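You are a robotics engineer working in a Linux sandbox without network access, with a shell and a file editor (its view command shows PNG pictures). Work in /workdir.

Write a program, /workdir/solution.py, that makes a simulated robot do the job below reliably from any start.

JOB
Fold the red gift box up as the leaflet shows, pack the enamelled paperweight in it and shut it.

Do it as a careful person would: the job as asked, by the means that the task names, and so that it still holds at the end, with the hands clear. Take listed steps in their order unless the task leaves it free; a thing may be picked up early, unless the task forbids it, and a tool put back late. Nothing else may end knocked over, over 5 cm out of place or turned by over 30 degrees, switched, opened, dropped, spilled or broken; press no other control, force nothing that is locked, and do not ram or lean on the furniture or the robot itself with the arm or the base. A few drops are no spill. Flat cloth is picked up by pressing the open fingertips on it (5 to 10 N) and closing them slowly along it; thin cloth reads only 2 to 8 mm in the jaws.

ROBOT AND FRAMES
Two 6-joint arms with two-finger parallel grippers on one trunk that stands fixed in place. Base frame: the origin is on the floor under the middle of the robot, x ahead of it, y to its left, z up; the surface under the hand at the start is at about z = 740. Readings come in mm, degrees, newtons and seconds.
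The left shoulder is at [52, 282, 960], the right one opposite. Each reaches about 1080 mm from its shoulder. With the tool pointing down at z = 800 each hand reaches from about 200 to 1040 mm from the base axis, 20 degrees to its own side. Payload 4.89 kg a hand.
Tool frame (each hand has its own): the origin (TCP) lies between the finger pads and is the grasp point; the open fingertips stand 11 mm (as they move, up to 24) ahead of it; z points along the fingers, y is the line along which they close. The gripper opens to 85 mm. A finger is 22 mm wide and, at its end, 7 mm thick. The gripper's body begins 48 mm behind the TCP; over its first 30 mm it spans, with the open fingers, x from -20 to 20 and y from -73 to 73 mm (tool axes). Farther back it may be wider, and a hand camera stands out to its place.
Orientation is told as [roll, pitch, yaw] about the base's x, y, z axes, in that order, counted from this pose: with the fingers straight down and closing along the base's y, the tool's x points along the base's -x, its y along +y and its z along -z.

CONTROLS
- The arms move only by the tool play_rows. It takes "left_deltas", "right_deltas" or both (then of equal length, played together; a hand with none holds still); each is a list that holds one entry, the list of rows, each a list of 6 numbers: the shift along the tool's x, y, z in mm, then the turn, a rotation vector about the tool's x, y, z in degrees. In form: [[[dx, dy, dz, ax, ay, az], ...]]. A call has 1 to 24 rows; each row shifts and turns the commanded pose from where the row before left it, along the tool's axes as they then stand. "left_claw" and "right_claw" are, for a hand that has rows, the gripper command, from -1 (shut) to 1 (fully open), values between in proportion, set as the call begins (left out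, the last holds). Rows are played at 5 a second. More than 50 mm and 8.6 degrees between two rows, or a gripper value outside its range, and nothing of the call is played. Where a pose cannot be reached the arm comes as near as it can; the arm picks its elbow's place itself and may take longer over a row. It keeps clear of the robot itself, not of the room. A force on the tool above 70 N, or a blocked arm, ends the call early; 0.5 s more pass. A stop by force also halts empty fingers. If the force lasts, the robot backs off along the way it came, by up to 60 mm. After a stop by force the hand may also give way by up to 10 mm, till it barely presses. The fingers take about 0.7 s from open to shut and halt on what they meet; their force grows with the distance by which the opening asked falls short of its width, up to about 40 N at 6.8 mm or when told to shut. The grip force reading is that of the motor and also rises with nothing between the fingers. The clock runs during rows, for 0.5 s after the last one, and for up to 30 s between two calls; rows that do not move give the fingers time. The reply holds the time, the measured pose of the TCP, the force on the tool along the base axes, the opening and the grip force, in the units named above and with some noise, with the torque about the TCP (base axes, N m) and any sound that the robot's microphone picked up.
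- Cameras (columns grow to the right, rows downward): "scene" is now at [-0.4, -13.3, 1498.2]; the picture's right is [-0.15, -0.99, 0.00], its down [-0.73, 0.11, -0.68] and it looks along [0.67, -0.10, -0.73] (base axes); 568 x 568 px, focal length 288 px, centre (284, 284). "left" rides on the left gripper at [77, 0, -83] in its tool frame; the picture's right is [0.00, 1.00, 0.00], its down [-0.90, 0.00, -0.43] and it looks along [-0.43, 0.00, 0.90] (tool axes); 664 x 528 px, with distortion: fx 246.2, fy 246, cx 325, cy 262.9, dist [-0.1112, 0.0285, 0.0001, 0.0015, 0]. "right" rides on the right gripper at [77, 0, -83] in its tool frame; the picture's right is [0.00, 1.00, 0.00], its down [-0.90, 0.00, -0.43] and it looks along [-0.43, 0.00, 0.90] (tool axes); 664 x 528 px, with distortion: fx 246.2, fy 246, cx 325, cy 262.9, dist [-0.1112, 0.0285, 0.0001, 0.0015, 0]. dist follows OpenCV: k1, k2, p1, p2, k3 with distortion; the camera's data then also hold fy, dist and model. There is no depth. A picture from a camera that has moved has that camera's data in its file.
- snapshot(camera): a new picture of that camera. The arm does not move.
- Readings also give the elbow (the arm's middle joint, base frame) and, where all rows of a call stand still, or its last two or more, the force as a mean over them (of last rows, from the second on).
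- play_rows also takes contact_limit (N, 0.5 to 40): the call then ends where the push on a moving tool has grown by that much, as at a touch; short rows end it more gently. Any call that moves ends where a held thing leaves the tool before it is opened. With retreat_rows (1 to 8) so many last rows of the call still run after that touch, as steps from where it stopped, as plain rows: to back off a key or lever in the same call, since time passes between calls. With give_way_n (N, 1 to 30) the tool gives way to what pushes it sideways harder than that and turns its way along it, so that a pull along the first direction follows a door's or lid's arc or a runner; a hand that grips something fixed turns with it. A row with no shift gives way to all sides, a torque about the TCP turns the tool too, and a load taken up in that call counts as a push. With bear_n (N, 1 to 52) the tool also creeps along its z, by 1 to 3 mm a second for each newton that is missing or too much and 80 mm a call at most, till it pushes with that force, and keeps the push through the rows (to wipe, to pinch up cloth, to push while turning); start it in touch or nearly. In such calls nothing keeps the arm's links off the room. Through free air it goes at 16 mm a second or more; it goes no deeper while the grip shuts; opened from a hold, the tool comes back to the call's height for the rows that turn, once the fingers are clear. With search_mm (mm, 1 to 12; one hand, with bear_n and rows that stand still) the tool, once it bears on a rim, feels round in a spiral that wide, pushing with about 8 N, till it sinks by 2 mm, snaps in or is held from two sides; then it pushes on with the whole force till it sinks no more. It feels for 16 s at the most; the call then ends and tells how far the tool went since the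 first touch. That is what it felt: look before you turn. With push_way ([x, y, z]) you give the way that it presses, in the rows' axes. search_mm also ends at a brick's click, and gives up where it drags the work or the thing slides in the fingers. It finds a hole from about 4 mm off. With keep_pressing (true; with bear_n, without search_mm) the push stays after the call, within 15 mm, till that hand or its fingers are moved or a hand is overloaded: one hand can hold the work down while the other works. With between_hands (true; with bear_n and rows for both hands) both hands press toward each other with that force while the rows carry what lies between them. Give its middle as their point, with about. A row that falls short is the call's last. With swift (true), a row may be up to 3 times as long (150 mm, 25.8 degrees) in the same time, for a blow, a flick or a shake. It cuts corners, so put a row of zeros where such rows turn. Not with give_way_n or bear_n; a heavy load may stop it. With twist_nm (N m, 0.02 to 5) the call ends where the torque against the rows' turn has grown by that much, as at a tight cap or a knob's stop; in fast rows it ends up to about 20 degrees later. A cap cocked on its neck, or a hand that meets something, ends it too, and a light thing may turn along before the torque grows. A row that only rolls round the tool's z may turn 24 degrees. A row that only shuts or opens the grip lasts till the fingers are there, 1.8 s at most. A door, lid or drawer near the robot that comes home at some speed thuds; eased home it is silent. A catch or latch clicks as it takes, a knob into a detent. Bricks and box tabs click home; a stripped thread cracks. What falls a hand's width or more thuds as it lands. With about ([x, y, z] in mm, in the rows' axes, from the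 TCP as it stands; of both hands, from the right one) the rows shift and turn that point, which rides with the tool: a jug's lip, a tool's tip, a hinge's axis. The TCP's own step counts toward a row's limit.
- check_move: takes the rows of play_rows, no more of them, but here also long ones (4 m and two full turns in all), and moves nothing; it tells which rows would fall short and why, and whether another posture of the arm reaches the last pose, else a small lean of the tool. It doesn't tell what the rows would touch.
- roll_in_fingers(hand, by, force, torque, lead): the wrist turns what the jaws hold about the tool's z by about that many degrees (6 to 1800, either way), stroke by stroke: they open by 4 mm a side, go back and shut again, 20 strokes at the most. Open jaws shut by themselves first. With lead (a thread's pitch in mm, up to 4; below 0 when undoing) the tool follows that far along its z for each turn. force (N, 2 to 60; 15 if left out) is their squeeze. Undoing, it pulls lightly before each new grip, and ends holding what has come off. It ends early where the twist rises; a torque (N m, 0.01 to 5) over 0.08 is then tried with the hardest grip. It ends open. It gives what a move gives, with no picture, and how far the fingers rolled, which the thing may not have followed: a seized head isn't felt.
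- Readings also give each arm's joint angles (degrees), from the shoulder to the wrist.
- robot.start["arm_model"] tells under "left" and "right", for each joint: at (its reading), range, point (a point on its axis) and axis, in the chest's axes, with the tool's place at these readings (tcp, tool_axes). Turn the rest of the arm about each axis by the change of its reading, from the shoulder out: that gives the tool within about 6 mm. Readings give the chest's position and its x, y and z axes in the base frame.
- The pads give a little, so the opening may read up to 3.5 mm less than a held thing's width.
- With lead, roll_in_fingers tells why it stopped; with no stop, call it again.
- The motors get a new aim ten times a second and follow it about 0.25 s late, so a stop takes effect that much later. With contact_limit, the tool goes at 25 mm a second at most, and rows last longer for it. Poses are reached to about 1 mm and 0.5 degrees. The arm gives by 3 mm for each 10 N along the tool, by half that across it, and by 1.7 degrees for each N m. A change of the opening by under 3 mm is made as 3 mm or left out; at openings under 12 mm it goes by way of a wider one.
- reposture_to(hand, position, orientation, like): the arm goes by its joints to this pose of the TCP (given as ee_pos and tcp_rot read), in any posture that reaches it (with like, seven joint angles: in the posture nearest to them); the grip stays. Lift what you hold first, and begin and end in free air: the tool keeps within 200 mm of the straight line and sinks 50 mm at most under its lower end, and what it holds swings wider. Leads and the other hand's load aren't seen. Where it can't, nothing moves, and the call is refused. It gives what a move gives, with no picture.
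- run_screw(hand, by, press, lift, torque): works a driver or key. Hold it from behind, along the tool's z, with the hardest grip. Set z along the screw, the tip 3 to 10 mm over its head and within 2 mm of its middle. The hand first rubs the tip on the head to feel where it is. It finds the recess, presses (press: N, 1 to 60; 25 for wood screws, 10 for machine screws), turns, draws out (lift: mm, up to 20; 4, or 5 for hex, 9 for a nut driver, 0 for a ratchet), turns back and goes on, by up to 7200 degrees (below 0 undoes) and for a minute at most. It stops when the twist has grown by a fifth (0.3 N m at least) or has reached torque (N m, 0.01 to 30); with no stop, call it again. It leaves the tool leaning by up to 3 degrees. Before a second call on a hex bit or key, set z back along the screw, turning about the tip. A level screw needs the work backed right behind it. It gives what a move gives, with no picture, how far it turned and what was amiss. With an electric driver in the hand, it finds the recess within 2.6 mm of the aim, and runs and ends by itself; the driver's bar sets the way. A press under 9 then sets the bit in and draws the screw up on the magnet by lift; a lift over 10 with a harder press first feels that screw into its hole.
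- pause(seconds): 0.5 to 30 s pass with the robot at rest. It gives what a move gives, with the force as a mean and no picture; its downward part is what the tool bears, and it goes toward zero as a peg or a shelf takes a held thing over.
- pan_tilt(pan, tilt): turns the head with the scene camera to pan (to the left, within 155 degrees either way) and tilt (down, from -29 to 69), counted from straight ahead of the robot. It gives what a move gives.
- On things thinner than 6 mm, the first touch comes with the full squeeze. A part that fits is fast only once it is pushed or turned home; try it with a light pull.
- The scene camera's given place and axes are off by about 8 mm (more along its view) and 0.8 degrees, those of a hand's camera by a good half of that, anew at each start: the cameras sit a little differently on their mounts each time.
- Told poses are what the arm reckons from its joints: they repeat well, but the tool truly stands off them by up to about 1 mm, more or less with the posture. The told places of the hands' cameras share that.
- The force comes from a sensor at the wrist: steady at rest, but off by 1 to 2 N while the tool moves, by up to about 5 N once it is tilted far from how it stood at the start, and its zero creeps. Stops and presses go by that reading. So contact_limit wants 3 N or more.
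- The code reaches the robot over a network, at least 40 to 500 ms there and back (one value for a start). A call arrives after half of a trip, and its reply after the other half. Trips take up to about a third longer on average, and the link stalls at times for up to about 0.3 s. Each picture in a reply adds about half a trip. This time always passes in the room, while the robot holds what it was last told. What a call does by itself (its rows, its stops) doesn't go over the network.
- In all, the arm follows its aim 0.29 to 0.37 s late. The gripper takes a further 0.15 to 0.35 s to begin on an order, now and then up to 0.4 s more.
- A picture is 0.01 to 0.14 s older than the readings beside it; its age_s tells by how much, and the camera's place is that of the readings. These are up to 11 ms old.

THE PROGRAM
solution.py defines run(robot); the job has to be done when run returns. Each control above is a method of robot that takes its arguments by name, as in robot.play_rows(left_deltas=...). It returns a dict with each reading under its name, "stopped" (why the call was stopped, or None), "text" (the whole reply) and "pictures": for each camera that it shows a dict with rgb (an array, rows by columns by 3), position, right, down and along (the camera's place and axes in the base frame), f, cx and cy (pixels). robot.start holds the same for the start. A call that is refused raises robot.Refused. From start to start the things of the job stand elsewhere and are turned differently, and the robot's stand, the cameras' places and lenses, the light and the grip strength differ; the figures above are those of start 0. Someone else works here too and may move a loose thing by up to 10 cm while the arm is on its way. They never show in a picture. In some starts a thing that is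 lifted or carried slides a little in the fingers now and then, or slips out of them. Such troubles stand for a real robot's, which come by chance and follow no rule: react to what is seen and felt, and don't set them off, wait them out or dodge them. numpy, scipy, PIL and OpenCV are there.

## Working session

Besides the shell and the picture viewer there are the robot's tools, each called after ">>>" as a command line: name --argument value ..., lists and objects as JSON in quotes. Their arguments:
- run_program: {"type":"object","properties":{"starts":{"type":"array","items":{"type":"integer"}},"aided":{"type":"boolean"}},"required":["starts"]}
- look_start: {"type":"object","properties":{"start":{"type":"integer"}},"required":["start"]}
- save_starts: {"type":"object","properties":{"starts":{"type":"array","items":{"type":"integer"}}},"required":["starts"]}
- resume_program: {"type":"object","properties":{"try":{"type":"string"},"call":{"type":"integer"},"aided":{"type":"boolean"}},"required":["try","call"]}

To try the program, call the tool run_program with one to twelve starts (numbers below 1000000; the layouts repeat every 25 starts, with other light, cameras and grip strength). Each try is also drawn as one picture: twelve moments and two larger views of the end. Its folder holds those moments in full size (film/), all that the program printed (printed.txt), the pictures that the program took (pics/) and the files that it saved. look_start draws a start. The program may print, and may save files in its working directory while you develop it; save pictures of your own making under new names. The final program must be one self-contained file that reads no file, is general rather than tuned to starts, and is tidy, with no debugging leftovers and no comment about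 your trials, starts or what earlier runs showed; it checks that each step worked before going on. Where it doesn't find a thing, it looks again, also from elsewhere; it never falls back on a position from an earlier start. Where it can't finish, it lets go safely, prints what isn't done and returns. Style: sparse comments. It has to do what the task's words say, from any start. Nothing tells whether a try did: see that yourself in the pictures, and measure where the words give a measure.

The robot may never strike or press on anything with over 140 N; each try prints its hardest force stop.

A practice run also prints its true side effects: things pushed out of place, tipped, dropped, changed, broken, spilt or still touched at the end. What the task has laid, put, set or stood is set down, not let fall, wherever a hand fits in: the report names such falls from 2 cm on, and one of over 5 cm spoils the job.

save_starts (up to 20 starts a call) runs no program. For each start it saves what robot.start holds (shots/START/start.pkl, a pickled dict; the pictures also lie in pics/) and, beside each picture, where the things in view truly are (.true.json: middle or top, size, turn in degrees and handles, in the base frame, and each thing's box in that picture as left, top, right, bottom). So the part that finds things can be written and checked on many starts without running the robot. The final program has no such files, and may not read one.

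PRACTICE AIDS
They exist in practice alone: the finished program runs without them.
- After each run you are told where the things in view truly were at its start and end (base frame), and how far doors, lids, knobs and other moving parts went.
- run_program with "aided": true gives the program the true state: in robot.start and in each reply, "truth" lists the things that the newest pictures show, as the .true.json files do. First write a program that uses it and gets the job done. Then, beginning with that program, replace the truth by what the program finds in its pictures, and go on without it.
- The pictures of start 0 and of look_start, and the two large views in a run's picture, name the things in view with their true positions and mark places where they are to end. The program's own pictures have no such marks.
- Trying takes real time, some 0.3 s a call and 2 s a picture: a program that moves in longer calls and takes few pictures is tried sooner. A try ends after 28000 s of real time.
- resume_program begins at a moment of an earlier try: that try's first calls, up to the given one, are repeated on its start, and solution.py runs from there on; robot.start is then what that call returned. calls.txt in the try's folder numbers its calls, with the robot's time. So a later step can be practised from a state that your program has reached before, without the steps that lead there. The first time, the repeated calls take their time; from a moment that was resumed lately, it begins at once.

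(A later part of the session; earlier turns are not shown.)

```bash
cd /workdir && cat src/c_scene.py src/d_arms.py
```

```text
class Table:
    """Where the table top is and what stands on it, from a scene picture."""

    STEP = 4.0
    XS, YS = np.arange(100, 1250, STEP), np.arange(-700, 700, STEP)

    def __init__(self, view, box):
        top = view.from_above(Place(0, 0, 0, box.origin[2]), self.XS, self.YS) + 8
        grid = np.stack(np.meshgrid(self.XS, self.YS, indexing='ij'), -1)
        middle = box.world([0, 44, 0])[:2]
        red = np.uint8((top[..., 0] - top[..., 1]) / (top[..., 0] + top[..., 1] + 4) > RED)
        _, blobs = cv2.connectedComponents(cv2.morphologyEx(red, cv2.MORPH_CLOSE, np.ones((3, 3), np.uint8)))
        own = blobs[(np.linalg.norm(grid - middle, axis=-1) < 60) & (red > 0)]
        card = cv2.dilate(np.uint8(np.isin(blobs, own)), np.ones((5, 5), np.uint8)) > 0
        brightness = np.log(top[..., 1])
        self.inward, self.edge = self.front_edge(np.where(card, np.nan, brightness), middle)

        tint = cv2.GaussianBlur(np.log(top[..., 2]) - brightness, (0, 0), 1.0)
        depth, along = self.support(grid), (grid - middle) @ (self.inward[::-1] * [-1, 1])
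        strip = ~card & (depth > 15) & (depth < 300) & (np.abs(along) < 450)
        terms = np.clip(along / 450, -1, 1)[..., None] ** np.arange(3)
        wood = strip
        for _ in range(4):
            excess = tint - terms @ np.linalg.lstsq(terms[wood], tint[wood], rcond=None)[0]
            wood = strip & (np.abs(excess) < 0.06)
        things = np.uint8((excess > 0.11) & ~card & (depth > 20))
        things = cv2.morphologyEx(things, cv2.MORPH_OPEN, np.ones((3, 3), np.uint8))
        things = cv2.morphologyEx(things, cv2.MORPH_CLOSE, np.ones((9, 9), np.uint8))
        things[self.XS < BEAM] = 1
        self.room = self.STEP * (cv2.distanceTransform(1 - things, cv2.DIST_L2, 5)
                                 - cv2.distanceTransform(things, cv2.DIST_L2, 5))

    def pixels(self, points):
        return (points[..., 1::-1] - [self.YS[0], self.XS[0]]) / self.STEP

    def front_edge(self, brightness, middle):
        """The first long, straight step in brightness between the box and the robot."""
        depths, along = np.arange(10, 450, 2.0), np.arange(-400, 401, 8.0)
        bearings = np.arange(-60, 60.1, 0.5)
        steps = []
        for bearing in bearings:
            c, s = cs(bearing)
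            lines = middle + depths[:, None, None] * [-c, -s] + along[:, None] * [-s, c]
            values = sample(brightness, self.pixels(lines))
            steps.append(np.abs(np.nan_to_num(np.clip(values[:-4] - values[4:], -0.3, 0.3)).mean(1)))
        steps = np.array(steps)
        first = (steps.max(0)[:-10] > 0.65 * steps.max()).argmax()
        near = steps[:, first:first + 10] * 0.98 ** np.arange(10)
        k, d = np.unravel_index(near.argmax(), near.shape)
        inward = np.array(cs(bearings[k]))
        return inward, middle @ inward - depths[first + d + 2]

    def support(self, points):
        """How far points lie behind the table's front edge."""
        return points[..., :2] @ self.inward - self.edge

    def clearance(self, points):
        return sample(self.room, self.pixels(points), 0)


def find_weight(view, near, shift):
    """The paperweight, told by its blue top, within a shift of near; None if it is not there."""
    light = np.log(view.rgb + 12)
    blueness = np.clip(2 * light[..., 2] - light[..., 0] - light[..., 1], -0.8, 0.6)

    def best(centre, shift, step, twists):
        reach = np.arange(-shift - 90, shift + 91, step)
        grid = np.stack(np.meshgrid(reach, reach, [WEIGHT_HEIGHT], indexing='ij'), -1)[:, :, 0]
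        found = []
        for twist in twists:
            place = centre.child(0, 0, twist)
            top = np.nan_to_num(sample(blueness, view.project(place.world(grid))), nan=-0.5)

            def patch(length, width, x=0, y=0):
                mean = cv2.blur(top, (2 * round(width / step / 2) + 1, 2 * round(length / step / 2) + 1))
                return np.roll(mean, (round(x / step), round(y / step)), (0, 1))
            around = [patch(120, 8, y=d) for d in (-24, 24)] + [patch(8, 30, x=d) for d in (-68, 68)]
            scores = patch(120, 30) - (np.max(around, 0) + np.mean(around, 0)) / 2
            scores[np.abs(grid[..., :2]).max(-1) > shift] = -9
            found.append((scores.max(), place.child(*grid.reshape(-1, 3)[scores.argmax(), :2], 0)))
        return max(found, key=lambda item: item[0])

    _, rough = best(near, shift, 4.0, range(0, 180, 6))
    score, place = best(rough, 8, 1.0, range(-6, 7))
    return place if score > 0.22 else None


def read_angle(view, box, angles, hinge, edge_of, candidates):
    """The hinge angle at which a panel's cut edge shows as a pale line, and how plain that is."""
    card = np.clip((view.redness - 0.15) / 0.25, 0, 1)
    scores = []
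    for angle in candidates:
        points = box.world(on_panel(fold_frames({**angles, hinge: angle})[edge_of], np.linspace(*CUT_EDGES[edge_of], 24)))
        pixels = view.project(points)
        way = pixels[-1] - pixels[0]
        width = max(2.5, 3.5 * view.focal[0] / np.linalg.norm(points[12] - view.position))
        across = way[::-1] * [1, -1] * width / np.linalg.norm(way)
        line, left, right = (sample(card, pixels + k * across) for k in (0, 1, -1))
        scores.append(np.nan_to_num((left + right) / 2 - line).mean())
    scores = np.convolve(scores, np.ones(3) / 3, 'same')
    return candidates[scores.argmax()], scores.max()


def match_angle(view, box, angles, hinge, candidates):
    """The hinge angle at which the box's silhouette fits best."""
    scores = np.array([np.prod(agreement(view, box, {**angles, hinge: angle})) for angle in candidates])
    return candidates[np.convolve(scores, [1, 2, 1], 'same').argmax()]


# ---------------------------------------------------------------- moving

DOWN = np.diag([-1.0, 1.0, -1.0])
SHOULDER = np.array([60.0, 420.0, 960.0])


def tool_axes(pose):
    return turn([-pose[5], pose[4], 0]) @ turn([0, 0, pose[3] - 180]) @ DOWN


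def leaning(bearing, angle):
    """Camera bearing and lean of a tool whose top and camera point the same way."""
    c, s = cs(bearing)
    return bearing, angle * c, angle * s


def at_height(pose, z):
    return np.r_[pose[:2], TABLE + z, pose[3:]]


def short_tips(opening):
    """How far open fingertips stand behind shut ones."""
    return np.interp(opening, [20, 43, 60, 72, 85], [0, 1, 3.7, 7, 13])


def posture(hand, poses):
    """Bearing of the arm's plane and distance from its shoulder to its first wrist joint."""
    lean = np.radians(poses[..., 4:])
    size = np.linalg.norm(lean, axis=-1, keepdims=True)
    up = np.concatenate([lean * np.sinc(size / np.pi), np.cos(size)], -1)
    x, y, z = np.moveaxis(poses[..., :3] + 266 * up - SHOULDER * [1, SIGN[hand], 1], -1, 0)
    radius = np.maximum(np.hypot(x, y), 134)
    bearing = np.arctan2(y, x) + SIGN[hand] * np.arcsin(133 / radius)
    tilt = np.arctan2(up[..., 0] * np.cos(bearing) + up[..., 1] * np.sin(bearing), up[..., 2])
    ahead = np.sqrt(radius ** 2 - 133 ** 2) - 100 * np.cos(tilt)
    return np.degrees(bearing), np.hypot(ahead, z + 100 * np.sin(tilt))


def reach(hand, poses):
    """Millimetres to spare before the arm is stretched out, folded up or at the end of its roll."""
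    bearing, stretch = posture(hand, poses)
    roll = np.abs(wrap(poses[..., 3] - bearing))
    return np.minimum(np.minimum(805 - stretch, stretch - 135), 3 * (roll - 12))


def unwound(hand, pose):
    return np.r_[pose[:3], wrap(pose[3], posture(hand, pose)[0]), pose[4:]]


def row_between(a, b):
    before, after = tool_axes(a), tool_axes(b)
    shift = b[:3] - a[:3] - TIP * (after[:, 2] - before[:, 2])
    return np.r_[shift @ before, Rotation.from_matrix(before.T @ after).as_rotvec(degrees=True)].tolist()


class Arms:
    """Moves the hands through poses as Place.pose gives them."""

    def __init__(self, robot):
        self.robot, self.now = robot, robot.start
        self.aim = {hand: self.measured(hand) for hand in SIGN}
        self.clicks = 0

    def measured(self, hand):
        axes = Rotation.from_euler('xyz', self.now[hand + '_tcp_rot'], degrees=True).as_matrix() @ DOWN
        slant = np.linalg.norm(axes[:2, 2]) + 1e-9
        lean = -axes[:2, 2] / slant * np.degrees(np.arctan2(slant, -axes[2, 2]))
        camera = turn([lean[1], -lean[0], 0]) @ axes[:, 0]
        tip = self.now[hand + '_ee_pos'] + TIP * axes[:, 2]
        return unwound(hand, np.r_[tip, np.degrees(np.arctan2(camera[1], camera[0])), lean])

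    def force(self, hand):
        return np.array(self.now[hand + '_force'])

    def width(self, hand):
        return self.now[hand + '_width']

    def note(self, reply):
        self.now = reply
        self.clicks += sum(line.count('click') for line in reply['text'].splitlines() if line.startswith('heard'))

    def pause(self, seconds):
        self.note(self.robot.pause(seconds=seconds))

    def move(self, hand, *poses, step=45.0, opening=None, rest=0, carrying=False, **options):
        """Go straight from pose to pose; tells whether a contact limit ended the move."""
        path = [self.aim[hand]]
        for pose in poses:
            gap = unwound(hand, pose) - path[-1]
            count = max(np.linalg.norm(gap[:3]) / step, (abs(gap[3]) + np.linalg.norm(gap[4:])) / 8, 1)
            path += list(np.linspace(path[-1], path[-1] + gap, int(np.ceil(count)) + 1)[1:])
        path = path[1:] + path[-1:] * rest
        if opening is not None:
            options[hand + '_claw'] = opening / 42.5 - 1
        while path:
            part, path = path[:24], path[24:]
            rows = [row_between(a, b) for a, b in zip([self.aim[hand]] + part, part)]
            self.note(self.robot.play_rows(**{hand + '_deltas': [rows]}, **options))
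            stopped, short = self.now['stopped'], re.search('.*out of reach.*', self.now['text'])
            self.aim[hand] = self.measured(hand) if stopped or short or 'bear_n' in options else part[-1]
            if short:
                raise Trouble(short.group())
            if stopped and 'held thing' in stopped and not carrying:
                # Card that springs off an open finger is reported like a dropped thing.
                row = re.search(r'row (\d+)', stopped)
                path = part[int(row.group(1)) - 1 if row else -1:] + path
                path.insert(0, (self.aim[hand] + path[0]) / 2)
            elif stopped and 'as was asked' in stopped:
                return True
            elif stopped:
                raise Trouble(stopped)
        return False

    def settle(self, hand, *poses, **options):
        """A move that ends in free air, where the aim is tied to the measured pose again."""
        touched = self.move(hand, *poses, rest=1, **options)
        self.aim[hand] = self.measured(hand)
        return touched

    def grip(self, hand, opening):
        self.move(hand, rest=4, opening=opening)

    def rise(self, hand, height):
        if self.measured(hand)[2] < TABLE + height - 10:
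            self.settle(hand, at_height(self.aim[hand], height), step=30)

    def descend(self, hand, pose, careful_from=60):
        """Down to a pose that should be in free air, feeling the way over the last stretch."""
        self.move(hand, at_height(pose, max(careful_from, pose[2] - TABLE)))
        if self.settle(hand, pose, step=10, contact_limit=6):
            raise Trouble(f'the {hand} hand met something on its way down')

    def bear(self, hand, force, *poses, **options):
        down = (tool_axes(self.aim[hand]).T @ [0, 0, -1]).tolist()
        self.move(hand, *poses, rest=3, bear_n=force, push_way=down, **options)
```

```bash
cd /workdir && cat src/e_plan.py
```

```text
# ---------------------------------------------------------------- planning

Station = namedtuple('Station', 'worker hold spots')
AFTER_SIDES = ['front ear+', 'front ear-', 'back ear+', 'back ear-', 'front wall',
               'wing+', 'wing-', 'flap', 'back wall', 'pack', 'shut']
MIDDLE = np.array([0.0, 44.0, 0.0])
MOST_YAW = 28


def stations(task, yaw):
    """Ways to do a task: who works, where the other hand holds, and the worker's outermost poses."""
    kind, s = task.rstrip('+-'), ENDS.get(task[-1], 0)
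    if kind == 'side':
        outward, ways = 90 - 90 * s, []
        for worker, k in SIGN.items():
            askew = k * wrap(yaw + outward - 180)
            if -92 < askew < 20:
                hold, azimuth = (-25 * s, 0, 0, *leaning(k * (0.35 * askew - 58) - yaw, 26)), outward
            elif abs(askew) > 180 - MOST_YAW:
                hold, azimuth = (-35 * s, 0, 0, *leaning(outward - 135 * k, 31)), outward + 180
            else:
                continue
            ways.append(Station(worker, hold, [(152 * s, 0, 0, azimuth), (70 * s, 0, 12, azimuth)]))
        return ways
    if abs(wrap(yaw)) > MOST_YAW:
        return []
    if kind in ('front ear', 'back ear'):
        worker, k = (RIGHT, -1) if kind == 'front ear' else (LEFT, 1)
        spots = [(142 * s, 66 * k, 7, 180), (122 * s, 98 * k, 7, 180), (65 * s, 3 * k, 7, 180)]
        return [Station(worker, (0, -125 * k, 0, *leaning(-90 * k, 28)), spots + [(118 * s, 0, 25, 180)] * (k > 0))]
    if kind == 'wing':
        hold = (-35, 160, 0, *leaning(-135, 31)) if s > 0 else (35, 145, 0, -90, 6, -30)
        return [Station(LEFT, hold, [(140 * s, 164, 0, 180), (70 * s, 164, 12, 180)])]
    return [{
        'front wall': Station(RIGHT, (0, 28, 0, *leaning(90, 28)), [(0, -165, 0, -90), (0, -33, 49, -90)]),
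        'flap': Station(LEFT, (0, 140, 0, *leaning(-90, 28)), [(0, 256, 0, 90)]),
        'back wall': Station(LEFT, (0, 10, 0, *leaning(-90, 35)), [(0, 230, 17, 180, 0, 15), (0, 53, 122, 90)]),
        'pack': Station(RIGHT, None, [(0, 0, 6, 180)]),
        'shut': Station(LEFT, (0, -58, 40, *leaning(-90, 30)), [(0, 230, 105, 180, 0, 35), (0, 30, 30, 180, 0, 35)]),
    }[kind]]


def leeway(table, station, origins, yaw):
    """Millimetres to spare in reach, room and support for a station, with the box at each origin."""
    place, shifts = Place(0, 0, yaw, TABLE), np.pad(origins, ((0, 0), (0, 4)))
    spare = []
    for hand, spot in [(station.worker, spot) for spot in station.spots] + [(OTHER[station.worker], station.hold)]:
        if spot:
            pose = place.pose(*spot)
            spare += [reach(hand, pose + shifts), reach(hand, at_height(pose, HOVER) + shifts)]
            spare.append(table.clearance(pose + shifts) - 22)
            if spot is station.hold:
                spare.append(table.support(pose + shifts) - 42)
    return np.min(spare + [table.support(origins) - 70], 0)


def best_leeway(table, task, origins, yaw):
    return np.max([leeway(table, way, origins, yaw) for way in stations(task, yaw)]
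                  + [np.full(len(origins), -500.0)], 0)


def footprint(angles):
    frames = fold_frames(angles)
    points = np.vstack([on_panel(frames[name], rim) for name, (rim, _) in RIMS.items()])[:, :2]
    hull = cv2.convexHull(np.float32(points))[:, 0]
    return np.pad(along_outline(hull, 25.0)[0], ((0, 0), (0, 1)))


def room_for(table, outline, origins, yaw):
    return table.clearance(origins[:, None] + Place(0, 0, yaw, 0).world(outline)[:, :2]).min(1)


def grid_of(xs, ys):
    return np.stack(np.meshgrid(xs, ys), -1).reshape(-1, 2)


def choose_place(table, box, angles, tasks, yaws):
    """The place that best suits the first task and, after it, the others."""
    origins, outline = grid_of(np.arange(320, 880, 8.0), np.arange(-280, 380, 10.0)), footprint(angles)
    found = []
    for yaw in yaws:
        spare = [best_leeway(table, task, origins, yaw) for task in tasks]
        spare[0] = np.minimum(spare[0], room_for(table, outline, origins, yaw) - 5)
        scores = (2 * np.minimum(spare[0], 10) + np.minimum(np.min(spare, 0), 30)
                  - 0.02 * np.linalg.norm(origins - box.origin[:2], axis=1) - 0.3 * abs(yaw))
        found.append((scores.max(), Place(*origins[scores.argmax()], yaw, TABLE)))
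    return max(found, key=lambda item: item[0])[1]


def plan_carry(table, box, goal, angles, ends):
    """Hand, grip and way for taking the box by a raised side: shift, turn about its middle, shift."""
    twist = wrap(goal.yaw - box.yaw)
    vias, outline = grid_of(np.arange(300, 900, 12.0), np.arange(-300, 400, 14.0)), footprint(angles)
    first, last = box.world(MIDDLE)[:2], goal.world(MIDDLE)[:2]
    legs = ([(first + (vias - first) * t, box.yaw) for t in np.arange(1, 7) / 6]
            + [(vias, box.yaw + t) for t in np.linspace(0, twist, int(abs(twist) / 8) + 2)[1:]]
            + [(vias + (last - vias) * t, box.yaw + twist) for t in np.arange(1, 7) / 6])
    legs = [(middles - Place(0, 0, yaw, 0).world(MIDDLE)[:2], middles, yaw) for middles, yaw in legs]
    cost = 0.3 * (np.linalg.norm(vias - first, axis=1) + np.linalg.norm(vias - last, axis=1))
    for origins, middles, yaw in legs:
        cost += np.maximum(20 - room_for(table, outline, origins, yaw), 0) ** 2
        cost += np.maximum(55 - table.support(middles), 0) ** 2
    found = []
    for hand in SIGN:
        for end in ends:
            x = ENDS[end] * (91.5 + 28 / np.tan(np.radians(angles['side' + end])))
            grip = (x, 0, 14, 90 if twist < 0 else 270)
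            strain = sum(np.maximum(10 - reach(hand, Place(0, 0, yaw, TABLE).pose(*grip) + np.pad(
                origins, ((0, 0), (0, 4)))), 0) ** 2 for origins, _, yaw in legs + [(box.origin[None, :2], 0, box.yaw)])
            total = cost + 20 * strain
            way = [Place(*origins[total.argmin()], yaw, TABLE) for origins, _, yaw in legs]
            found.append((total.min() - 0.01 * reach(hand, box.pose(*grip)), hand, grip, way))
    return min(found, key=lambda item: item[0])[1:]


def choose_grip(weight, box):
    """Hand, grip on the paperweight and its place in the box; a far one is taken with the tool leaning back."""
    found = []
    for lean in (0, 12, 24, 32, 40):
        for hand in SIGN:
            for azimuth in (0, 180):
                grip = (0, 0, 4 + 11 * cs(lean)[1], azimuth, -lean * cs(azimuth)[0], 0)
                for flip in (0, 180):
                    goal = box.child(0, 1, flip)
                    poses = np.array([unwound(hand, at_height(place.pose(*grip), z))
                                      for place in (weight, goal) for z in (4, 110)])
                    score = (5 * min(reach(hand, poses).min(), 5) - lean - 20 * (hand == LEFT)
                             - 0.02 * (abs(poses[0, 3] - poses[2, 3]) + abs(poses[2, 3] - 180)))
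                    found.append((score, hand, grip, flip))
    return max(found, key=lambda item: item[0])[1:]
```

```bash
cd /workdir && cat src/f_job.py
```

```text
# ---------------------------------------------------------------- the job

Crease = namedtuple('Crease', 'length radius push over dwell least aim')
CREASES = {'side': Crease(43.3, 34, 15, 156, 10, 78, 88),
           'wing': Crease(35.5, 28, 15, 160, 3, 85, 92),
           # The flap is left underbent: its spring against the front wall keeps the lid shut.
           'flap': Crease(35.5, 28, 22, 103, 5, 46, 57)}
ROLL = ('front wall', 'wall top', 'inner wall')
COVER = ('back wall', 'lid', 'flap', 'wing+', 'wing-')


class Job:
    def __init__(self, robot):
        self.robot, self.arms = robot, Arms(robot)
        self.mounts = {name: np.zeros(6) for name in MOUNT_ERROR}
        self.box = self.table = self.pin = None
        self.angles, self.loose, self.done = {}, set(), []
        self.floor = {hand: 0.0 for hand in SIGN}
        self.height = HOVER

    def agenda(self):
        sides = ['side-', 'side+'] if not self.box or abs(wrap(self.box.yaw)) < 90 else ['side+', 'side-']
        return [task for task in ['find'] + sides + AFTER_SIDES if task not in self.done]

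    def do(self, task):
        kind = task.rstrip('+-')
        if kind == 'find':
            self.find()
        else:
            self.make_room()
            {'side': self.crease, 'wing': self.crease, 'flap': self.crease, 'front ear': self.fold_ear,
             'back ear': self.fold_ear, 'front wall': self.roll_front, 'back wall': self.raise_back,
             'pack': self.pack, 'shut': self.shut}[kind](task)
        self.done.append(task)

    # ---- looking

    def view(self, camera):
        return View(camera, self.robot.snapshot(camera=camera)['pictures'][camera], self.mounts[camera])

    def outlooks(self):
        """Views of the table, each from somewhere else."""
        self.park()
        yield self.view('scene')
        pan, tilt = self.robot.start['head pan, tilt']
        for aside in (25, -25):
            self.robot.pan_tilt(pan=pan + aside, tilt=tilt)
            view = self.view('scene')
            self.robot.pan_tilt(pan=pan, tilt=tilt)
            yield view
        for hand, k in SIGN.items():
            self.arms.settle(hand, np.array([600, 100 * k, TABLE + 320, 180, -10, 0]), opening=85)
            view = self.view(hand)
            self.park()
            yield view

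    def locate(self, view, shift=128, twist=40):
        """The box in a view, sought ever farther from where it was; None if too little of it shows."""
        state = self.angles, self.loose
        for attempt in (lambda: fit_box([view], self.box, *state, spans=(5, 3, 2)),
                        lambda: fit_box([view], self.box, *state),
                        lambda: search_box(view, self.box, *state, shift, twist)):
            box = attempt()
            hits, share = agreement(view, box, *state)
            if hits >= 35 and share > 0.75:
                return box
        return None

    def look(self, hand, tolerance=20):
        """Correct the box's place with a hand's camera; while it is pinned, a poor view may pass."""
        view = self.view(hand)
        seen = self.locate(view)
        if seen:
            expected, self.box = self.box, seen
            if seen.gap(expected) > tolerance:
                raise Trouble('the box has moved')
        elif self.pin is None:
            raise Trouble('the box is not seen where it should be')
        return view

    def survey(self):
        for view in self.outlooks():
            seen = self.locate(view) or self.locate(view, 200, 180)
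            if seen:
                self.box = seen
                self.table = Table(view if view.name == 'scene' else self.view('scene'), seen)
                return
        raise Trouble('the box is not to be seen')

    def find(self):
        """Find the blank, and use its known outline to calibrate all three cameras."""
        for mount in self.mounts.values():
            mount[:] = 0
        self.box = next(filter(None, (find_blank(view, TABLE) for view in self.outlooks())), None)
        if not self.box:
            raise Trouble('the blank is not to be seen')
        scene, views = self.view('scene'), []
        rough = fit_box([scene], self.box, {})
        for hand, k in SIGN.items():
            for offset in [(-20, 90 * k, 130, *leaning(90 * k, 20)), (-10, 0, 140, 180, 0, 0),
                           (-50, -70 * k, 160, -90 * k, 0, 0), (-90, 20 * k, 180, 180, -15, 0)]:
                pose = np.r_[self.box.world(MIDDLE), 0, 0, 0] + offset
                while not 170 < posture(hand, pose)[1] < 780:
                    pose[:2] += 0.05 * ([500, 150 * k] - pose[:2])
                self.arms.settle(hand, pose, opening=85)
                views.append(self.view(hand))
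                self.box = search_box(views[-1], self.box, {}, (), 64, 5)
            self.park()
        scene.mount[:3] = scene.axes @ (self.box.world(MIDDLE) - rough.world(MIDDLE))
        self.box = fit_box(views + [scene], self.box, {}, calibrate=True, spans=(16, 10, 6, 3, 2))
        if min(agreement(view, self.box, {})[1] for view in views + [scene]) < 0.85:
            raise Trouble('the views of the blank disagree')
        self.table = Table(scene, self.box)

    # ---- getting about

    def let_go(self):
        self.pin = None
        for hand in sorted(SIGN, key=lambda hand: -self.arms.measured(hand)[2]):
            if 1.5 < self.arms.width(hand) < 8:
                self.arms.grip(hand, 30)
            self.arms.rise(hand, self.height)

    def park(self):
        self.let_go()
        for hand, k in SIGN.items():
            spot = np.array([430, 400 * k, TABLE + 290, 180 - 60 * k, 0, 0])
            if np.linalg.norm(self.arms.aim[hand][:3] - spot[:3]) > 20:
                clear = at_height(self.arms.aim[hand], self.arms.aim[hand][2] - TABLE + 25)
                self.arms.settle(hand, clear, at_height(spot, max(clear[2] - TABLE, 290)), spot)

    def step_aside(self, hand):
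        x, y, _ = self.box.world(MIDDLE)
        k = SIGN[hand]
        if k * (self.arms.aim[hand][1] - y) < 270:
            self.arms.settle(hand, np.array([x - 50, y + 290 * k, TABLE + self.height + 20, 180 - 60 * k, 0, 0]))

    def hover(self, hand, spot, opening=0):
        self.arms.rise(hand, self.height)
        self.arms.settle(hand, at_height(self.box.pose(*spot), self.height), opening=opening)
        return self.look(hand)

    def hold(self, hand, spot, force):
        """Pin the card with shut fingertips; the push stays while the other hand works."""
        self.hover(hand, spot)
        pose = self.box.pose(*spot)
        self.arms.descend(hand, pose + [0, 0, 16, 0, 0, 0])
        before = self.arms.force(hand)
        self.arms.move(hand, pose + [0, 0, 9, 0, 0, 0], step=4)
        self.arms.bear(hand, force, keep_pressing=True)
        strain = (self.arms.force(hand) - before)[:2]
        self.arms.bear(hand, force, self.arms.aim[hand] + np.r_[0.25 * strain, 0, 0, 0, 0], keep_pressing=True)
        if (self.arms.force(hand) - before)[2] < force / 2 or abs(self.arms.measured(hand)[2] - pose[2] - 6) > 7:
            raise Trouble('the holding hand found no firm card')

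    def take_station(self, task, force=40):
        """Set one hand to hold the box and the other over its work."""
        station = max(stations(task, self.box.yaw),
                      key=lambda way: leeway(self.table, way, self.box.origin[None, :2], self.box.yaw)[0])
        if self.pin is None or not np.allclose(self.pin, station.hold, atol=3):
            self.let_go()
            self.step_aside(station.worker)
            self.hold(OTHER[station.worker], station.hold, force)
            self.pin = station.hold
        self.hover(station.worker, station.spots[0])
        return station

    # ---- moving the box to where both hands reach it

    def make_room(self):
        tasks = self.agenda()

        def spare(place):
            return best_leeway(self.table, tasks[0], place.origin[None, :2], place.yaw)[0]

        for _ in range(5):
            if spare(self.box) >= 5:
                return
            ends = [end for end in ENDS if self.angles.get('side' + end, 0) > 70]
            if ends:
                goal = choose_place(self.table, self.box, self.angles, tasks, range(-20, 21, 5))
            else:
                goal = choose_place(self.table, self.box, self.angles, tasks[:1], [self.box.yaw])
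            if spare(goal) < spare(self.box) + 5:
                break
            self.let_go()
            if ends:
                self.carry(goal, ends)
            else:
                self.slide(goal)
        if spare(self.box) < -15:
            raise Trouble('there is no room to work')

    def slide(self, goal):
        """Draw the flat blank toward a place with a fingertip; it follows only part of the way."""
        shift = self.box.local(goal.origin)
        way = shift / np.linalg.norm(shift)
        start = MIDDLE + 25 * way
        finish = start + min(np.linalg.norm(shift) / 0.6, 90) * way
        hand, tool = max(((hand, leaning(180 - 50 * k - self.box.yaw, lean)) for hand, k in SIGN.items() for lean in (0, 25)),
                         key=lambda option: min(reach(option[0], self.box.pose(*p, *option[1])) for p in (start, finish)))
        self.step_aside(OTHER[hand])
        self.hold(hand, (*start, *tool), 12)
        self.arms.bear(hand, 12, self.arms.aim[hand] + np.r_[self.box.axes @ (finish - start), 0, 0, 0], step=8)
        self.arms.rise(hand, self.height)
        self.box = self.box.child(*0.6 * (finish - start)[:2], 0)
        self.look(hand, tolerance=np.inf)

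    def carry(self, goal, ends):
        hand, grip, way = plan_carry(self.table, self.box, goal, self.angles, ends)
        self.step_aside(OTHER[hand])
        self.hover(hand, grip, opening=30)
        self.arms.descend(hand, self.box.pose(*grip))
        self.arms.grip(hand, 0)
        if not 1.5 < self.arms.width(hand) < 8:
            self.arms.grip(hand, 30)
            raise Trouble('the fingers missed the side wall')
        try:
            blocked = self.arms.move(hand, *(place.pose(*grip) + [0, 0, 1.5, 0, 0, 0] for place in [self.box] + way),
                                     step=15, carrying=True, contact_limit=12)
        finally:
            x, y, _, azimuth, _, _ = self.arms.measured(hand)
            self.box = Place(x, y, wrap(azimuth - grip[3]), TABLE).child(-grip[0], 0, 0)
            self.arms.grip(hand, 30)
        if blocked:
            raise Trouble('the box met something')
        self.arms.rise(hand, self.height)
        self.look(hand, tolerance=60)

    # ---- folding

    def lift_edge(self, hand, at, length, push, top):
        """Press a fingertip against a flat panel's cut edge and lift the panel by friction.

        at(u, z) is the pose with the finger's face u out from the hinge and its end z above the table."""
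        arms = self.arms
        outward = at(1, 0)[:3] - at(0, 0)[:3]

        def height():
            return arms.measured(hand)[2] - TABLE

        arms.descend(hand, at(length + 6, 10))
        free = arms.force(hand)
        arms.move(hand, at(length + 6, -2), step=4, rest=2)
        if (arms.force(hand) - free)[2] > 2.5:
            self.floor[hand] = height()
        skim = self.floor[hand] + 1.0
        u, z, pressure = length + 2, skim + 0.3, 0.0
        arms.move(hand, at(length + 6, z), at(u, z), step=3, rest=1)
        while pressure < push - 1.5:
            if u < length - 14:
                raise Trouble('the fingertip found no edge')
            z += np.clip(skim - height(), -0.7, 0.7)
            u -= np.clip(0.3 * (push - pressure), 0.5, 2)
            arms.move(hand, at(u, z), rest=1)
            pressure = (arms.force(hand) - free) @ outward
        hinge = u + 0.3 * pressure - length
        arms.move(hand, *(at(hinge + (length - 0.3 * push) * c + 1.2 * s, z + (length - 0.4 * push) * s + 1.2 * (1 - c))
                          for c, s in map(cs, np.arange(3.5, top + 0.1, 3.5))))
        lifted = np.linalg.norm(arms.force(hand) - free) > 4
        c, s = cs(top)
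        arms.move(hand, at(length * c + 8, length * s + 8), at(length + 7, length * s + 8))
        if not lifted:
            raise Trouble('the edge slipped off the fingertip')

    def see_angle(self, hand, *names):
        """Look down on panels that were just bent and note their angles."""
        self.arms.rise(hand, self.height)
        self.loose.update(names)
        view = self.look(hand)
        for name in names:
            self.angles[name], _ = read_angle(view, self.box, self.angles, name, name, np.arange(0, 140, 1.5))
        self.loose.difference_update(names)

    def crease(self, name):
        """Bend a side, a wing or the flap far over, so that it springs back to where it belongs."""
        crease = CREASES[name.rstrip('+-')]
        station = self.take_station(name)
        hand, length, (x, y, outward) = station.worker, crease.length, PANELS[name][1]
        hinge = self.box.child(x, y, outward)

        def at(u, z):
            return hinge.pose(u + 11, 0, z, station.spots[0][3] - outward)

        def against(angle):
            c, s = cs(angle)
            if angle <= 90:
                return at((length - 1) * c + s, max(1.4 + (length - 1) * (s - 1) + crease.radius, 2))
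            return at(crease.radius * c + 1.35 * s, 1.4 + crease.radius * s - 1.35 * c)

        angle, over = self.angles.get(name, 0), crease.over
        self.loose.add(name)
        if angle < 12:
            self.lift_edge(hand, at, length, crease.push, 50)
            self.angles[name] = 20
        elif angle > 35:
            over = min(over + 0.7 * (crease.aim - angle), 166)
        self.arms.move(hand, at(length + 7, 40), at(length + 7, 4))
        self.arms.move(hand, *map(against, np.arange(over, 13, -7.5)[::-1]), rest=2)
        self.arms.pause(crease.dwell)
        self.arms.move(hand, *map(against, np.arange(over, min(over / 2, 75) - 10, -15)))
        self.angles[name] = crease.aim
        if name.startswith('side'):
            self.angles.update({ear + name[-1]: -19 for ear in ('front ear', 'back ear')})
        self.see_angle(hand, name)
        if self.angles[name] < crease.least:
            raise Trouble(f'it stands at only {self.angles[name]:.0f} degrees')

    def fold_ear(self, name):
        hand = self.take_station(name).worker
        s, k, side = ENDS[name[-1]], SIGN[hand], 'side' + name[-1]

        def against(angle, dx=0, dy=0):
            c, n = cs(angle)
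            x = (100 if angle < 80 else 94) - 40 * n + 1.35 * c + 11 * np.clip(4 * c, -1, 1)
            y = 53.3 + 40 * c + 1.35 * n + 13 * np.clip(4 * n, -1, 1)
            return self.box.pose(s * (x + dx), k * (y + dy), 7, 180)

        self.arms.descend(hand, against(-48))
        self.loose.add(name)
        self.arms.move(hand, *map(against, [*range(-30, 155, 15), 160]), rest=2)
        self.arms.pause(4)
        self.arms.move(hand, against(160, -14, 4), against(160, -26, 12), against(160, -30, 12), step=15)
        self.angles[name] = 90
        self.see_angle(hand, side, name)
        if self.angles[name] < 72:
            raise Trouble(f'it stands at only {self.angles[name]:.0f} degrees')
        if hand == LEFT and self.angles[side] < 86:
            outside = self.box.pose(s * 120, 0, 25, 180)
            self.arms.move(hand, at_height(outside, self.height))
            self.arms.descend(hand, outside)
            self.arms.move(hand, self.box.pose(s * 102.5, 0, 25, 180), step=10, rest=8)
            self.arms.move(hand, outside, step=10)
            self.see_angle(hand, side)

    def roll_front(self, task):
        """Raise the front wall, roll it over the ears and press its tabs home."""
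        arms, hand = self.arms, self.take_station(task).worker

        def face(y, z):
            return self.box.pose(0, y - 11, z, -90)

        def inner_tip(y, z):
            c, s = cs(25)
            return self.box.pose(0, y - 21 * c, z - 21 * s - 1, 180, 0, -25)

        def outer_tip(y, opening, lean=0):
            c, s = cs(lean)
            return self.box.pose(0, y + opening / 2 * c, 9 + opening / 2 * s - short_tips(opening), 180, 0, -lean)

        self.loose.update(ROLL)
        if 'front wall' not in self.angles:
            self.lift_edge(hand, lambda u, z: face(-92.5 - u, z), 55, 13, 46)
            arms.move(hand, face(-154.5, 4), rest=1)
            arms.move(hand, *(face(*p) for p in [(-144, 3), (-141, 12), (-130, 29), (-116, 46), (-98.5, 60), (-82.5, 67),
                                                 (-62, 71), (-45, 72), (-33, 69), (-25, 60), (-22, 49)]), step=6, rest=4)
            arms.move(hand, face(-34, 75), face(-69, 76), face(-114, 70), step=20)
            self.angles.update(zip(ROLL, (42, 41, 2)))
        arms.clicks = 0
        arms.settle(hand, inner_tip(-125, 66), opening=42)
        arms.move(hand, *(inner_tip(*p) for p in [(-95, 66), (-75, 70), (-52, 72), (-36, 66), (-22, 51), (-17, 40), (-17, 28)]),
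                  step=6, rest=2)
        for opening, lean in [(38, 10), (32, 0), (25, 0)]:
            arms.move(hand, outer_tip(-58, opening, lean), step=5, opening=opening, rest=2)
        for _ in range(8):
            width = arms.width(hand)
            if width < 10.5:
                break
            arms.move(hand, outer_tip(-58.5, max(width - 6, 8)), step=3, opening=max(width - 12, 0), rest=4)
        arms.move(hand, outer_tip(-68, 30), opening=30, rest=3)
        arms.rise(hand, 70)
        for x in (0, 50, -50):
            arms.settle(hand, self.box.pose(x, -52, 62, 180), opening=0)
            arms.move(hand, self.box.pose(x, -52, 48, 180), self.box.pose(x, -52, 39, 180), step=3, rest=3)
            arms.rise(hand, 62)
            if arms.clicks >= 2:
                break
        else:
            raise Trouble('the tabs did not click home')
        self.angles.update(zip(ROLL, (90, 88, 92)))
        self.angles.update({kind + end: 90 for kind in ('side', 'front ear') for end in ENDS})
        self.loose.difference_update(ROLL)
        arms.rise(hand, self.height)
        self.look(hand)

    def raise_back(self, task):
        """Lift the cover by its flap, then push it forward to crease the back wall."""
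        arms, hand = self.arms, self.take_station(task).worker

        def flap(wall, lid, slope):
            y, z = [56.5, 1.35] + np.array([cs(wall), cs(wall + lid), cs(slope)]).T @ [43.1, 103.4, 16.5]
            return self.box.pose(0, y, z, 180, 0, 90 - slope)

        def face(y, z):
            return self.box.pose(0, y + 11, z, 90)

        self.loose.update(COVER)
        if self.angles.get('back wall', 0) < 12:
            arms.move(hand, flap(0, 0, 75) + np.r_[self.box.axes @ [0, 8, 40], 0, 0, 0], opening=36, rest=1)
            arms.descend(hand, flap(0, 0, 75), careful_from=55)
            arms.grip(hand, 0)
            if not 1.5 < arms.width(hand) < 8:
                arms.grip(hand, 36)
                raise Trouble('the fingers missed the flap')
            self.height, self.angles['back wall'] = 180, 25
            arms.move(hand, *(flap(*p) for p in [(0, 12, 83), (0, 25, 90), (15, 25, 98), (30, 25, 105), (45, 25, 110),
                                                 (60, 25, 115)]), step=8, rest=2, carrying=True)
            arms.move(hand, flap(50, 25, 115), flap(40, 22, 112), flap(32, 18, 108), step=15, rest=1)
            arms.grip(hand, 50)
            arms.rise(hand, 180)
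        arms.move(hand, face(235, 175), face(215, 120), face(215, 60), opening=0)
        arms.move(hand, *(face(*p) for p in [(175, 62), (158, 85), (126, 108), (95, 120), (60, 122), (42, 122)]), step=12)
        arms.pause(5)
        arms.move(hand, face(70, 122), face(130, 105), face(170, 80), face(205, 90), step=25)
        self.angles.update({'back wall': 45, 'lid': 8})
        view = self.hover(hand, (-30, 235, 0, 180))
        self.angles['back wall'] = match_angle(view, self.box, self.angles, 'back wall', np.arange(0, 80, 2))
        if self.angles['back wall'] < 35:
            raise Trouble('the cover sank back')

    # ---- packing

    def pack(self, task):
        arms = self.arms
        weight = next(filter(None, (find_weight(view, Place(650, 0, 0, TABLE), 520) for view in self.outlooks())), None)
        if not weight:
            raise Trouble('the paperweight is not to be seen')
        hand, grip, flip = choose_grip(weight, self.box)
        weight = self.pick(hand, weight, grip)
        try:
            self.bring(hand, weight, grip, flip)
        except Trouble:
            if arms.width(hand) > 30:
                arms.move(hand, at_height(arms.aim[hand], 60), at_height(weight.pose(*grip), 60), step=20)
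                self.set_down(hand, weight.pose(*grip))
            raise
        self.set_down(hand, self.box.child(0, 1, flip).pose(*grip) + [0, 0, CARD, 0, 0, 0])
        view = self.hover(hand, (0, -20, 0, 180), opening=85)
        seen = find_weight(view, Place(*self.box.origin[:2], self.box.yaw, TABLE + CARD), 60)
        if not seen or (np.abs(self.box.local(seen.world([[65, 0, 0], [-65, 0, 0]])))[:, :2] > [78, 17]).any():
            raise Trouble('the paperweight does not lie in the middle of the box')

    def pick(self, hand, weight, grip):
        """Home in on the paperweight and grip it across its middle; returns where it lay."""
        arms = self.arms
        for height, shift in ((self.height, 130), (60, 130), (45, 24)):
            if (np.abs(self.box.local(weight.origin)[:2]) < [91, 56]).all():
                weight = Place(*weight.origin[:2], weight.yaw, TABLE + CARD)
            arms.settle(hand, at_height(weight.pose(*grip), height + 11 * (grip[2] > 5)), opening=75)
            seen = find_weight(self.view(hand), weight, shift)
            if not seen:
                raise Trouble('the paperweight is not seen where it should be')
            seen = Place(*seen.origin[:2], weight.yaw + wrap(2 * (seen.yaw - weight.yaw)) / 2, weight.origin[2])
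            if seen.gap(weight) > 40:
                raise Trouble('the paperweight has moved')
            weight = seen
        arms.move(hand, at_height(weight.pose(*grip), 45), opening=64, rest=1)
        arms.descend(hand, weight.pose(*grip), careful_from=45)
        arms.grip(hand, 0)
        if not 37 < arms.width(hand) < 46:
            arms.grip(hand, 75)
            raise Trouble('the fingers missed the paperweight')
        return weight

    def bring(self, hand, weight, grip, flip):
        """Carry the paperweight low to the box and over its wall."""
        goal = self.box.child(0, 1, flip).pose(*grip)
        start, goal = unwound(hand, weight.pose(*grip)), unwound(hand, goal)
        x, y, _ = self.box.local(weight.origin)
        bend = np.r_[self.box.world([x, min(y, 0), 0]), goal[3:]] if y > 0 else (start + goal) / 2
        poses = []
        for pose in np.r_[np.linspace(start, bend, 10), np.linspace(bend, goal, 10)[1:]]:
            near = (np.abs(self.box.local(pose[:3])[:2]) < [190, 155]).all() or self.box.local(pose[:3])[1] > 0
            poses.append(at_height(pose, grip[2] + (54 if near else 14)))
        self.arms.settle(hand, *poses, step=15, carrying=True)
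        for _ in range(3):
            before = self.box
            self.look(hand, tolerance=np.inf)
            self.arms.settle(hand, at_height(self.box.child(0, 1, flip).pose(*grip), grip[2] + 54), step=15, carrying=True)
            if self.box.gap(before) < 15:
                break
        if self.arms.width(hand) < 30:
            raise Trouble('the paperweight slipped out')

    def set_down(self, hand, pose):
        self.arms.move(hand, pose - [0, 0, 3, 0, 0, 0], step=5, contact_limit=4, carrying=True)
        self.arms.grip(hand, 60)
        self.arms.rise(hand, 110)

    # ---- shutting

    def shut(self, task):
        """The left hand swings the cover over, the right tucks the flap in and presses the lid down."""
        arms = self.arms
        self.take_station(task, force=25)
        lean_c, lean_s = cs(35)

        def finger(y, z):
            short = short_tips(60)
            return self.box.pose(0, y + 33.5 * lean_c - short * lean_s, z - 33.5 * lean_s - short * lean_c, 180, 0, 35)

        def on_lid(wall, lid, out, clear=0):
            (c, s), (c2, s2) = cs(wall), cs(wall + lid)
            off = clear + 1.35 + 3.5 * abs(cs(145 - wall - lid)[1])
            return finger(56.5 + 43.1 * c + out * c2 + off * s2, 1.35 + 43.1 * s + out * s2 - off * c2)

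        def ajar(angle):
            c, s = cs(angle)
            return finger(6.5, 44.45 + 50 * s / c + (1.35 + 3.5 * abs(cs(angle - 35)[1])) / c)

        def face(y, z):
            return self.box.pose(0, y - 10.9, z - 1.5, -90, 0, -8)

        def press(z):
            return self.box.pose(0, -36, z, -90, 0, -8)

        wall = min(self.angles['back wall'], 45)
        arms.settle(LEFT, on_lid(wall, 8, 120, 50), on_lid(wall, 8, 88, 20), opening=60)
        arms.move(LEFT, *(on_lid(*p) for p in [(wall, 8, 88), (60, 13, 88), (75, 15, 88), (88, 17, 88), (90, 30, 80),
                                               (90, 43, 62)]), step=10, rest=1)
        arms.move(LEFT, ajar(38), step=8, rest=1)
        self.pin = None
        arms.settle(RIGHT, self.box.pose(0, -70, 62, *leaning(-90, 30)), face(-85, 66), step=15)
        arms.move(LEFT, ajar(26), step=6, rest=1)
        arms.move(RIGHT, *(face(*p) for p in [(-70, 66), (-66, 63), (-62, 58), (-56, 54), (-50, 52), (-44, 51)]), step=4, rest=1)
        arms.move(LEFT, ajar(22), ajar(18), ajar(14), step=2, rest=1)
        arms.move(RIGHT, face(-56, 54), face(-62, 90), step=10)
        arms.move(LEFT, ajar(10), ajar(6), step=2, rest=1)
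        arms.settle(RIGHT, press(90), press(64))
        arms.move(RIGHT, press(48), step=2, rest=3)
        arms.move(RIGHT, press(56), self.box.pose(0, -60, 120, -90, 0, -8), step=15)
        arms.move(LEFT, ajar(6) + np.r_[self.box.axes @ [0, 8, 8], 0, 0, 0], step=5)
        arms.move(LEFT, ajar(6) + np.r_[self.box.axes @ [0, 60, 90], 0, 0, 0])
        self.step_aside(LEFT)
        self.angles.update({name: 90 for name in PANELS})
        self.height = HOVER
        view = self.hover(RIGHT, (-70, -10, 0, 180), opening=85)
        self.angles['lid'] = match_angle(view, self.box, self.angles, 'lid', np.arange(0, 101, 2))
        if self.angles['lid'] < 84:
            raise Trouble('the lid stands open')


def run(robot):
    job = Job(robot)
    failures = []
    while job.agenda():
        task = job.agenda()[0]
        try:
            if failures[-1:] == [task] and task != 'find':
                job.survey()
            job.do(task)
        except (Trouble, robot.Refused) as trouble:
            print(f'{task}: {trouble}')
            failures.append(task)
            if failures.count(task) > 4:
                print('Not done:', ', '.join(job.agenda()))
                break
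    try:
        job.park()
    except (Trouble, robot.Refused) as trouble:
        print(f'The hands could not be parked: {trouble}')
```

>>> resume_program --try "037_start4" --call 151 --aided true

```text
start 4: the program ran to its end; ended at 464 s after 42 calls; force stops 0; side effects: gift is still touched; picture: runs/038_start4/film.png
truly, at the start (base frame, mm): red gift box middle [720.0, 64.0, 741.0], turned -113.0 degrees; enamelled paperweight middle [793.0, -244.0, 751.0], turned -22.0 degrees; red gift box inside top [722.0, 63.0, 743.0], turned -113.0 degrees; red gift box left front ear middle [690.0, 199.0, 741.0], turned to -0.0 degrees (shut 90.0, open 0.0); red gift box inner wall middle [602.0, 113.0, 741.0], turned to 0.0 degrees (shut 90.0, open 0.0); red gift box wall top middle [625.0, 104.0, 741.0], turned to -0.0 degrees (shut 90.0, open 0.0); red gift box front wall middle [648.0, 94.0, 741.0], turned to -0.0 degrees (shut 90.0, open 0.0); red gift box left side middle [764.0, 168.0, 741.0], turned to 0.0 degrees (shut 90.0, open 0.0); red gift box left back ear middle [835.0, 138.0, 741.0], turned to 0.0 degrees (shut 90.0, open 0.0); red gift box right front ear middle [602.0, -9.0, 741.0], turned to -0.0 degrees (shut 90.0, open 0.0); red gift box back wall middle [792.0, 33.0, 741.0], turned to -0.0 degrees (shut 90.0, open 0.0); red gift box right side middle [676.0, -41.0, 741.0], turned to 0.0 degrees (shut 90.0, open 0.0); red gift box right back ear middle [748.0, -70.0, 741.0], turned to 0.0 degrees (shut 90.0, open 0.0); red gift box right lid wing middle [822.0, -90.0, 741.0], turned to 0.0 degrees (shut 90.0, open 0.0); red gift box left lid wing middle [902.0, 99.0, 741.0], turned to 0.0 degrees (shut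 90.0, open 0.0); red gift box lid middle [860.0, 5.0, 741.0], turned to -0.0 degrees (shut 90.0, open 0.0)
truly, at the end (base frame, mm): red gift box middle [692.0, 40.0, 741.0], turned 0.0 degrees; enamelled paperweight middle [793.0, -244.0, 751.0], turned -22.0 degrees; red gift box inside top [692.0, 42.0, 743.0], turned 0.0 degrees; red gift box back wall middle [692.0, 119.0, 741.0], turned to 0.4 degrees (shut 90.0, open 0.0); red gift box left back ear middle [624.0, 93.0, 763.0], turned to 92.5 degrees (shut 90.0, open 0.0); red gift box right back ear middle [759.0, 92.0, 763.0], turned to 93.6 degrees (shut 90.0, open 0.0); red gift box inner wall middle [691.0, -9.0, 764.0], turned to 97.0 degrees (shut 90.0, open 0.0); red gift box wall top middle [691.0, -13.0, 785.0], turned to 82.0 degrees (shut 90.0, open 0.0); red gift box front wall middle [691.0, -17.0, 763.0], turned to 89.4 degrees (shut 90.0, open 0.0); red gift box left side middle [600.0, 41.0, 763.0], turned to 88.7 degrees (shut 90.0, open 0.0); red gift box right side middle [783.0, 40.0, 763.0], turned to 89.9 degrees (shut 90.0, open 0.0); red gift box left front ear middle [627.0, -13.0, 764.0], turned to 89.5 degrees (shut 90.0, open 0.0); red gift box right front ear middle [756.0, -13.0, 763.0], turned to 89.5 degrees (shut 90.0, open 0.0); red gift box lid middle [692.0, 192.0, 742.0], turned to 0.3 degrees (shut 90.0, open 0.0); red gift box left lid wing middle [590.0, 194.0, 742.0], turned to 0.4 degrees (shut 90.0, open 0.0); red gift box right lid wing middle [794.0, 194.0, 742.0], turned to 0.4 degrees (shut 90.0, open 0.0)
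truly, parts that move: red gift box left front ear turns from 90 (shut) to 0 (open) degrees: -0 at the start, -33 to 160.4 on the way, 89.5 at the end; red gift box inner wall turns from 90 (shut) to 0 (open) degrees: 0 at the start, -1 to 108.9 on the way, 97 at the end; red gift box wall top turns from 90 (shut) to 0 (open) degrees: -0 at the start, -0.4 to 98.4 on the way, 82 at the end; red gift box front wall turns from 90 (shut) to 0 (open) degrees: -0 at the start, -1 to 90.7 on the way, 89.4 at the end; red gift box left side turns from 90 (shut) to 0 (open) degrees: 0 at the start, 0 to 147.7 on the way, 88.7 at the end; red gift box left back ear turns from 90 (shut) to 0 (open) degrees: 0 at the start, -33 to 158.4 on the way, 92.5 at the end; red gift box right front ear turns from 90 (shut) to 0 (open) degrees: -0 at the start, -43.9 to 156.8 on the way, 89.5 at the end; red gift box back wall turns from 90 (shut) to 0 (open) degrees: -0 at the start, -1.2 to 0.4 on the way, 0.4 at the end

      r [   0.3 -158.5    0.5] F[  0.4 -10.9  -0.2] w0 s+=90 fe+=92 be+=94 s-=88 fe-=94 be-=92
      r [   0.  -158.4    0.1] F[  0.2 -13.1  -0.1] w0 s+=90 fe+=92 be+=94 s-=88 fe-=94 be-=92
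      r [   0.5 -143.2   37.6] F[ -1.2 -10.    3.5] w0 fw=3 wt=31 iw=15 s+=90 fe+=92 be+=94 s-=88 fe-=94 be-=92
      r [   0.3 -164.9   47.1] F[-0.  -0.6 -0.3] w0 wt=10 iw=-1 s+=90 fe+=92 be+=94 s-=88 fe-=94 be-=92
      r [   0.1 -164.9    3.7] F[-0.6 -0.8  0.4] w0 wt=10 iw=-1 s+=90 fe+=92 be+=94 s-=88 fe-=94 be-=92
      r [  0.  -32.2  48.6] F[ 2.1 -1.2  2.9] w0 fw=81 wt=86 iw=10 s+=90 fe+=92 be+=94 s-=88 fe-=94 be-=92
      r [   0.7 -124.8   68.8] F[-0.  -0.6 -0.5] w0 fw=41 wt=44 iw=2 s+=90 fe+=92 be+=94 s-=88 fe-=94 be-=92
      r [   0.3 -144.2   54.9] F[-0.9  0.3  1. ] w41 fw=41 wt=44 iw=2 s+=90 fe+=92 be+=94 s-=88 fe-=94 be-=92
      r [  0.8 -36.5  21.7] F[-0.2 -3.7  7.1] w43 fw=91 wt=97 iw=12 s+=90 fe+=93 be+=94 s-=90 fe-=93 be-=92
      r [  0.5 -38.4  14.2] F[ 1.  -1.2  5.6] w38 fw=91 wt=98 iw=31 s+=90 fe+=93 be+=94 s-=90 fe-=93 be-=92
   STOP stopped in row 4 (right hand): the held thing left the tool; the commanded pose is now the measured one
      r [ -0.1 -40.4   8.2] F[-0.1  4.2  0.6] w38 fw=88 wt=92 iw=46 s+=90 fe+=90 be+=94 s-=90 fe-=90 be-=92
      r [ -0.  -45.7   9.6] F[-1.1 -0.3 -0.3] w26 fw=89 wt=96 iw=58 s+=90 fe+=90 be+=94 s-=90 fe-=90 be-=92
      r [  0.1 -48.3  10.3] F[-2.7 -0.5  0.5] w20 fw=89 wt=84 iw=80 s+=90 fe+=90 be+=94 s-=89 fe-=90 be-=92
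      r [  0.3 -51.4  10.9] F[-2.  -0.8  2.1] w13 fw=89 wt=71 iw=103 s+=90 fe+=90 be+=94 s-=88 fe-=90 be-=92
      r [  0.5 -53.4  11.1] F[-0.6  2.9  2.7] w9 fw=90 wt=71 iw=109 s+=90 fe+=90 be+=94 s-=88 fe-=90 be-=92
      r [  0.2 -52.9  10.1] F[ 0.1 -0.5  0.1] w30 fw=90 wt=76 iw=102 s+=90 fe+=90 be+=94 s-=88 fe-=90 be-=92
      r [  0.4 -53.4  71.4] F[ 0.2 -0.4  0.1] w30 fw=90 wt=77 iw=102 s+=90 fe+=90 be+=94 s-=88 fe-=90 be-=92
      r [ -0.5 -51.6  62.3] F[-0.2 -1.   0.6] w0 fw=90 wt=77 iw=101 s+=90 fe+=90 be+=94 s-=88 fe-=90 be-=92
   heard: click, click [460]
      r [  0.5 -51.1  45.7] F[-1.4 -1.1 13.6] w0 fw=90 wt=82 iw=97 s+=90 fe+=90 be+=94 s-=89 fe-=90 be-=92
      r [  0.  -52.1  62. ] F[ 0.1 -0.3 -0.5] w0 fw=89 wt=82 iw=97 s+=90 fe+=90 be+=94 s-=89 fe-=90 be-=92
* front wall [367.7-463] box[688.  40.]0 est fw=90 | true fw=89 wt=82 iw=97 s+=90 fe+=90 be+=94 s-=89 fe-=90 be-=92
     l4:143/0.99 d2 err[-0.5  0.2]0.5 ; r11:106/0.91 d2 err[-2.6  0.5]0.6 ; r42:61/0.46 d0 err[-3.6 -0.1]0.6
```

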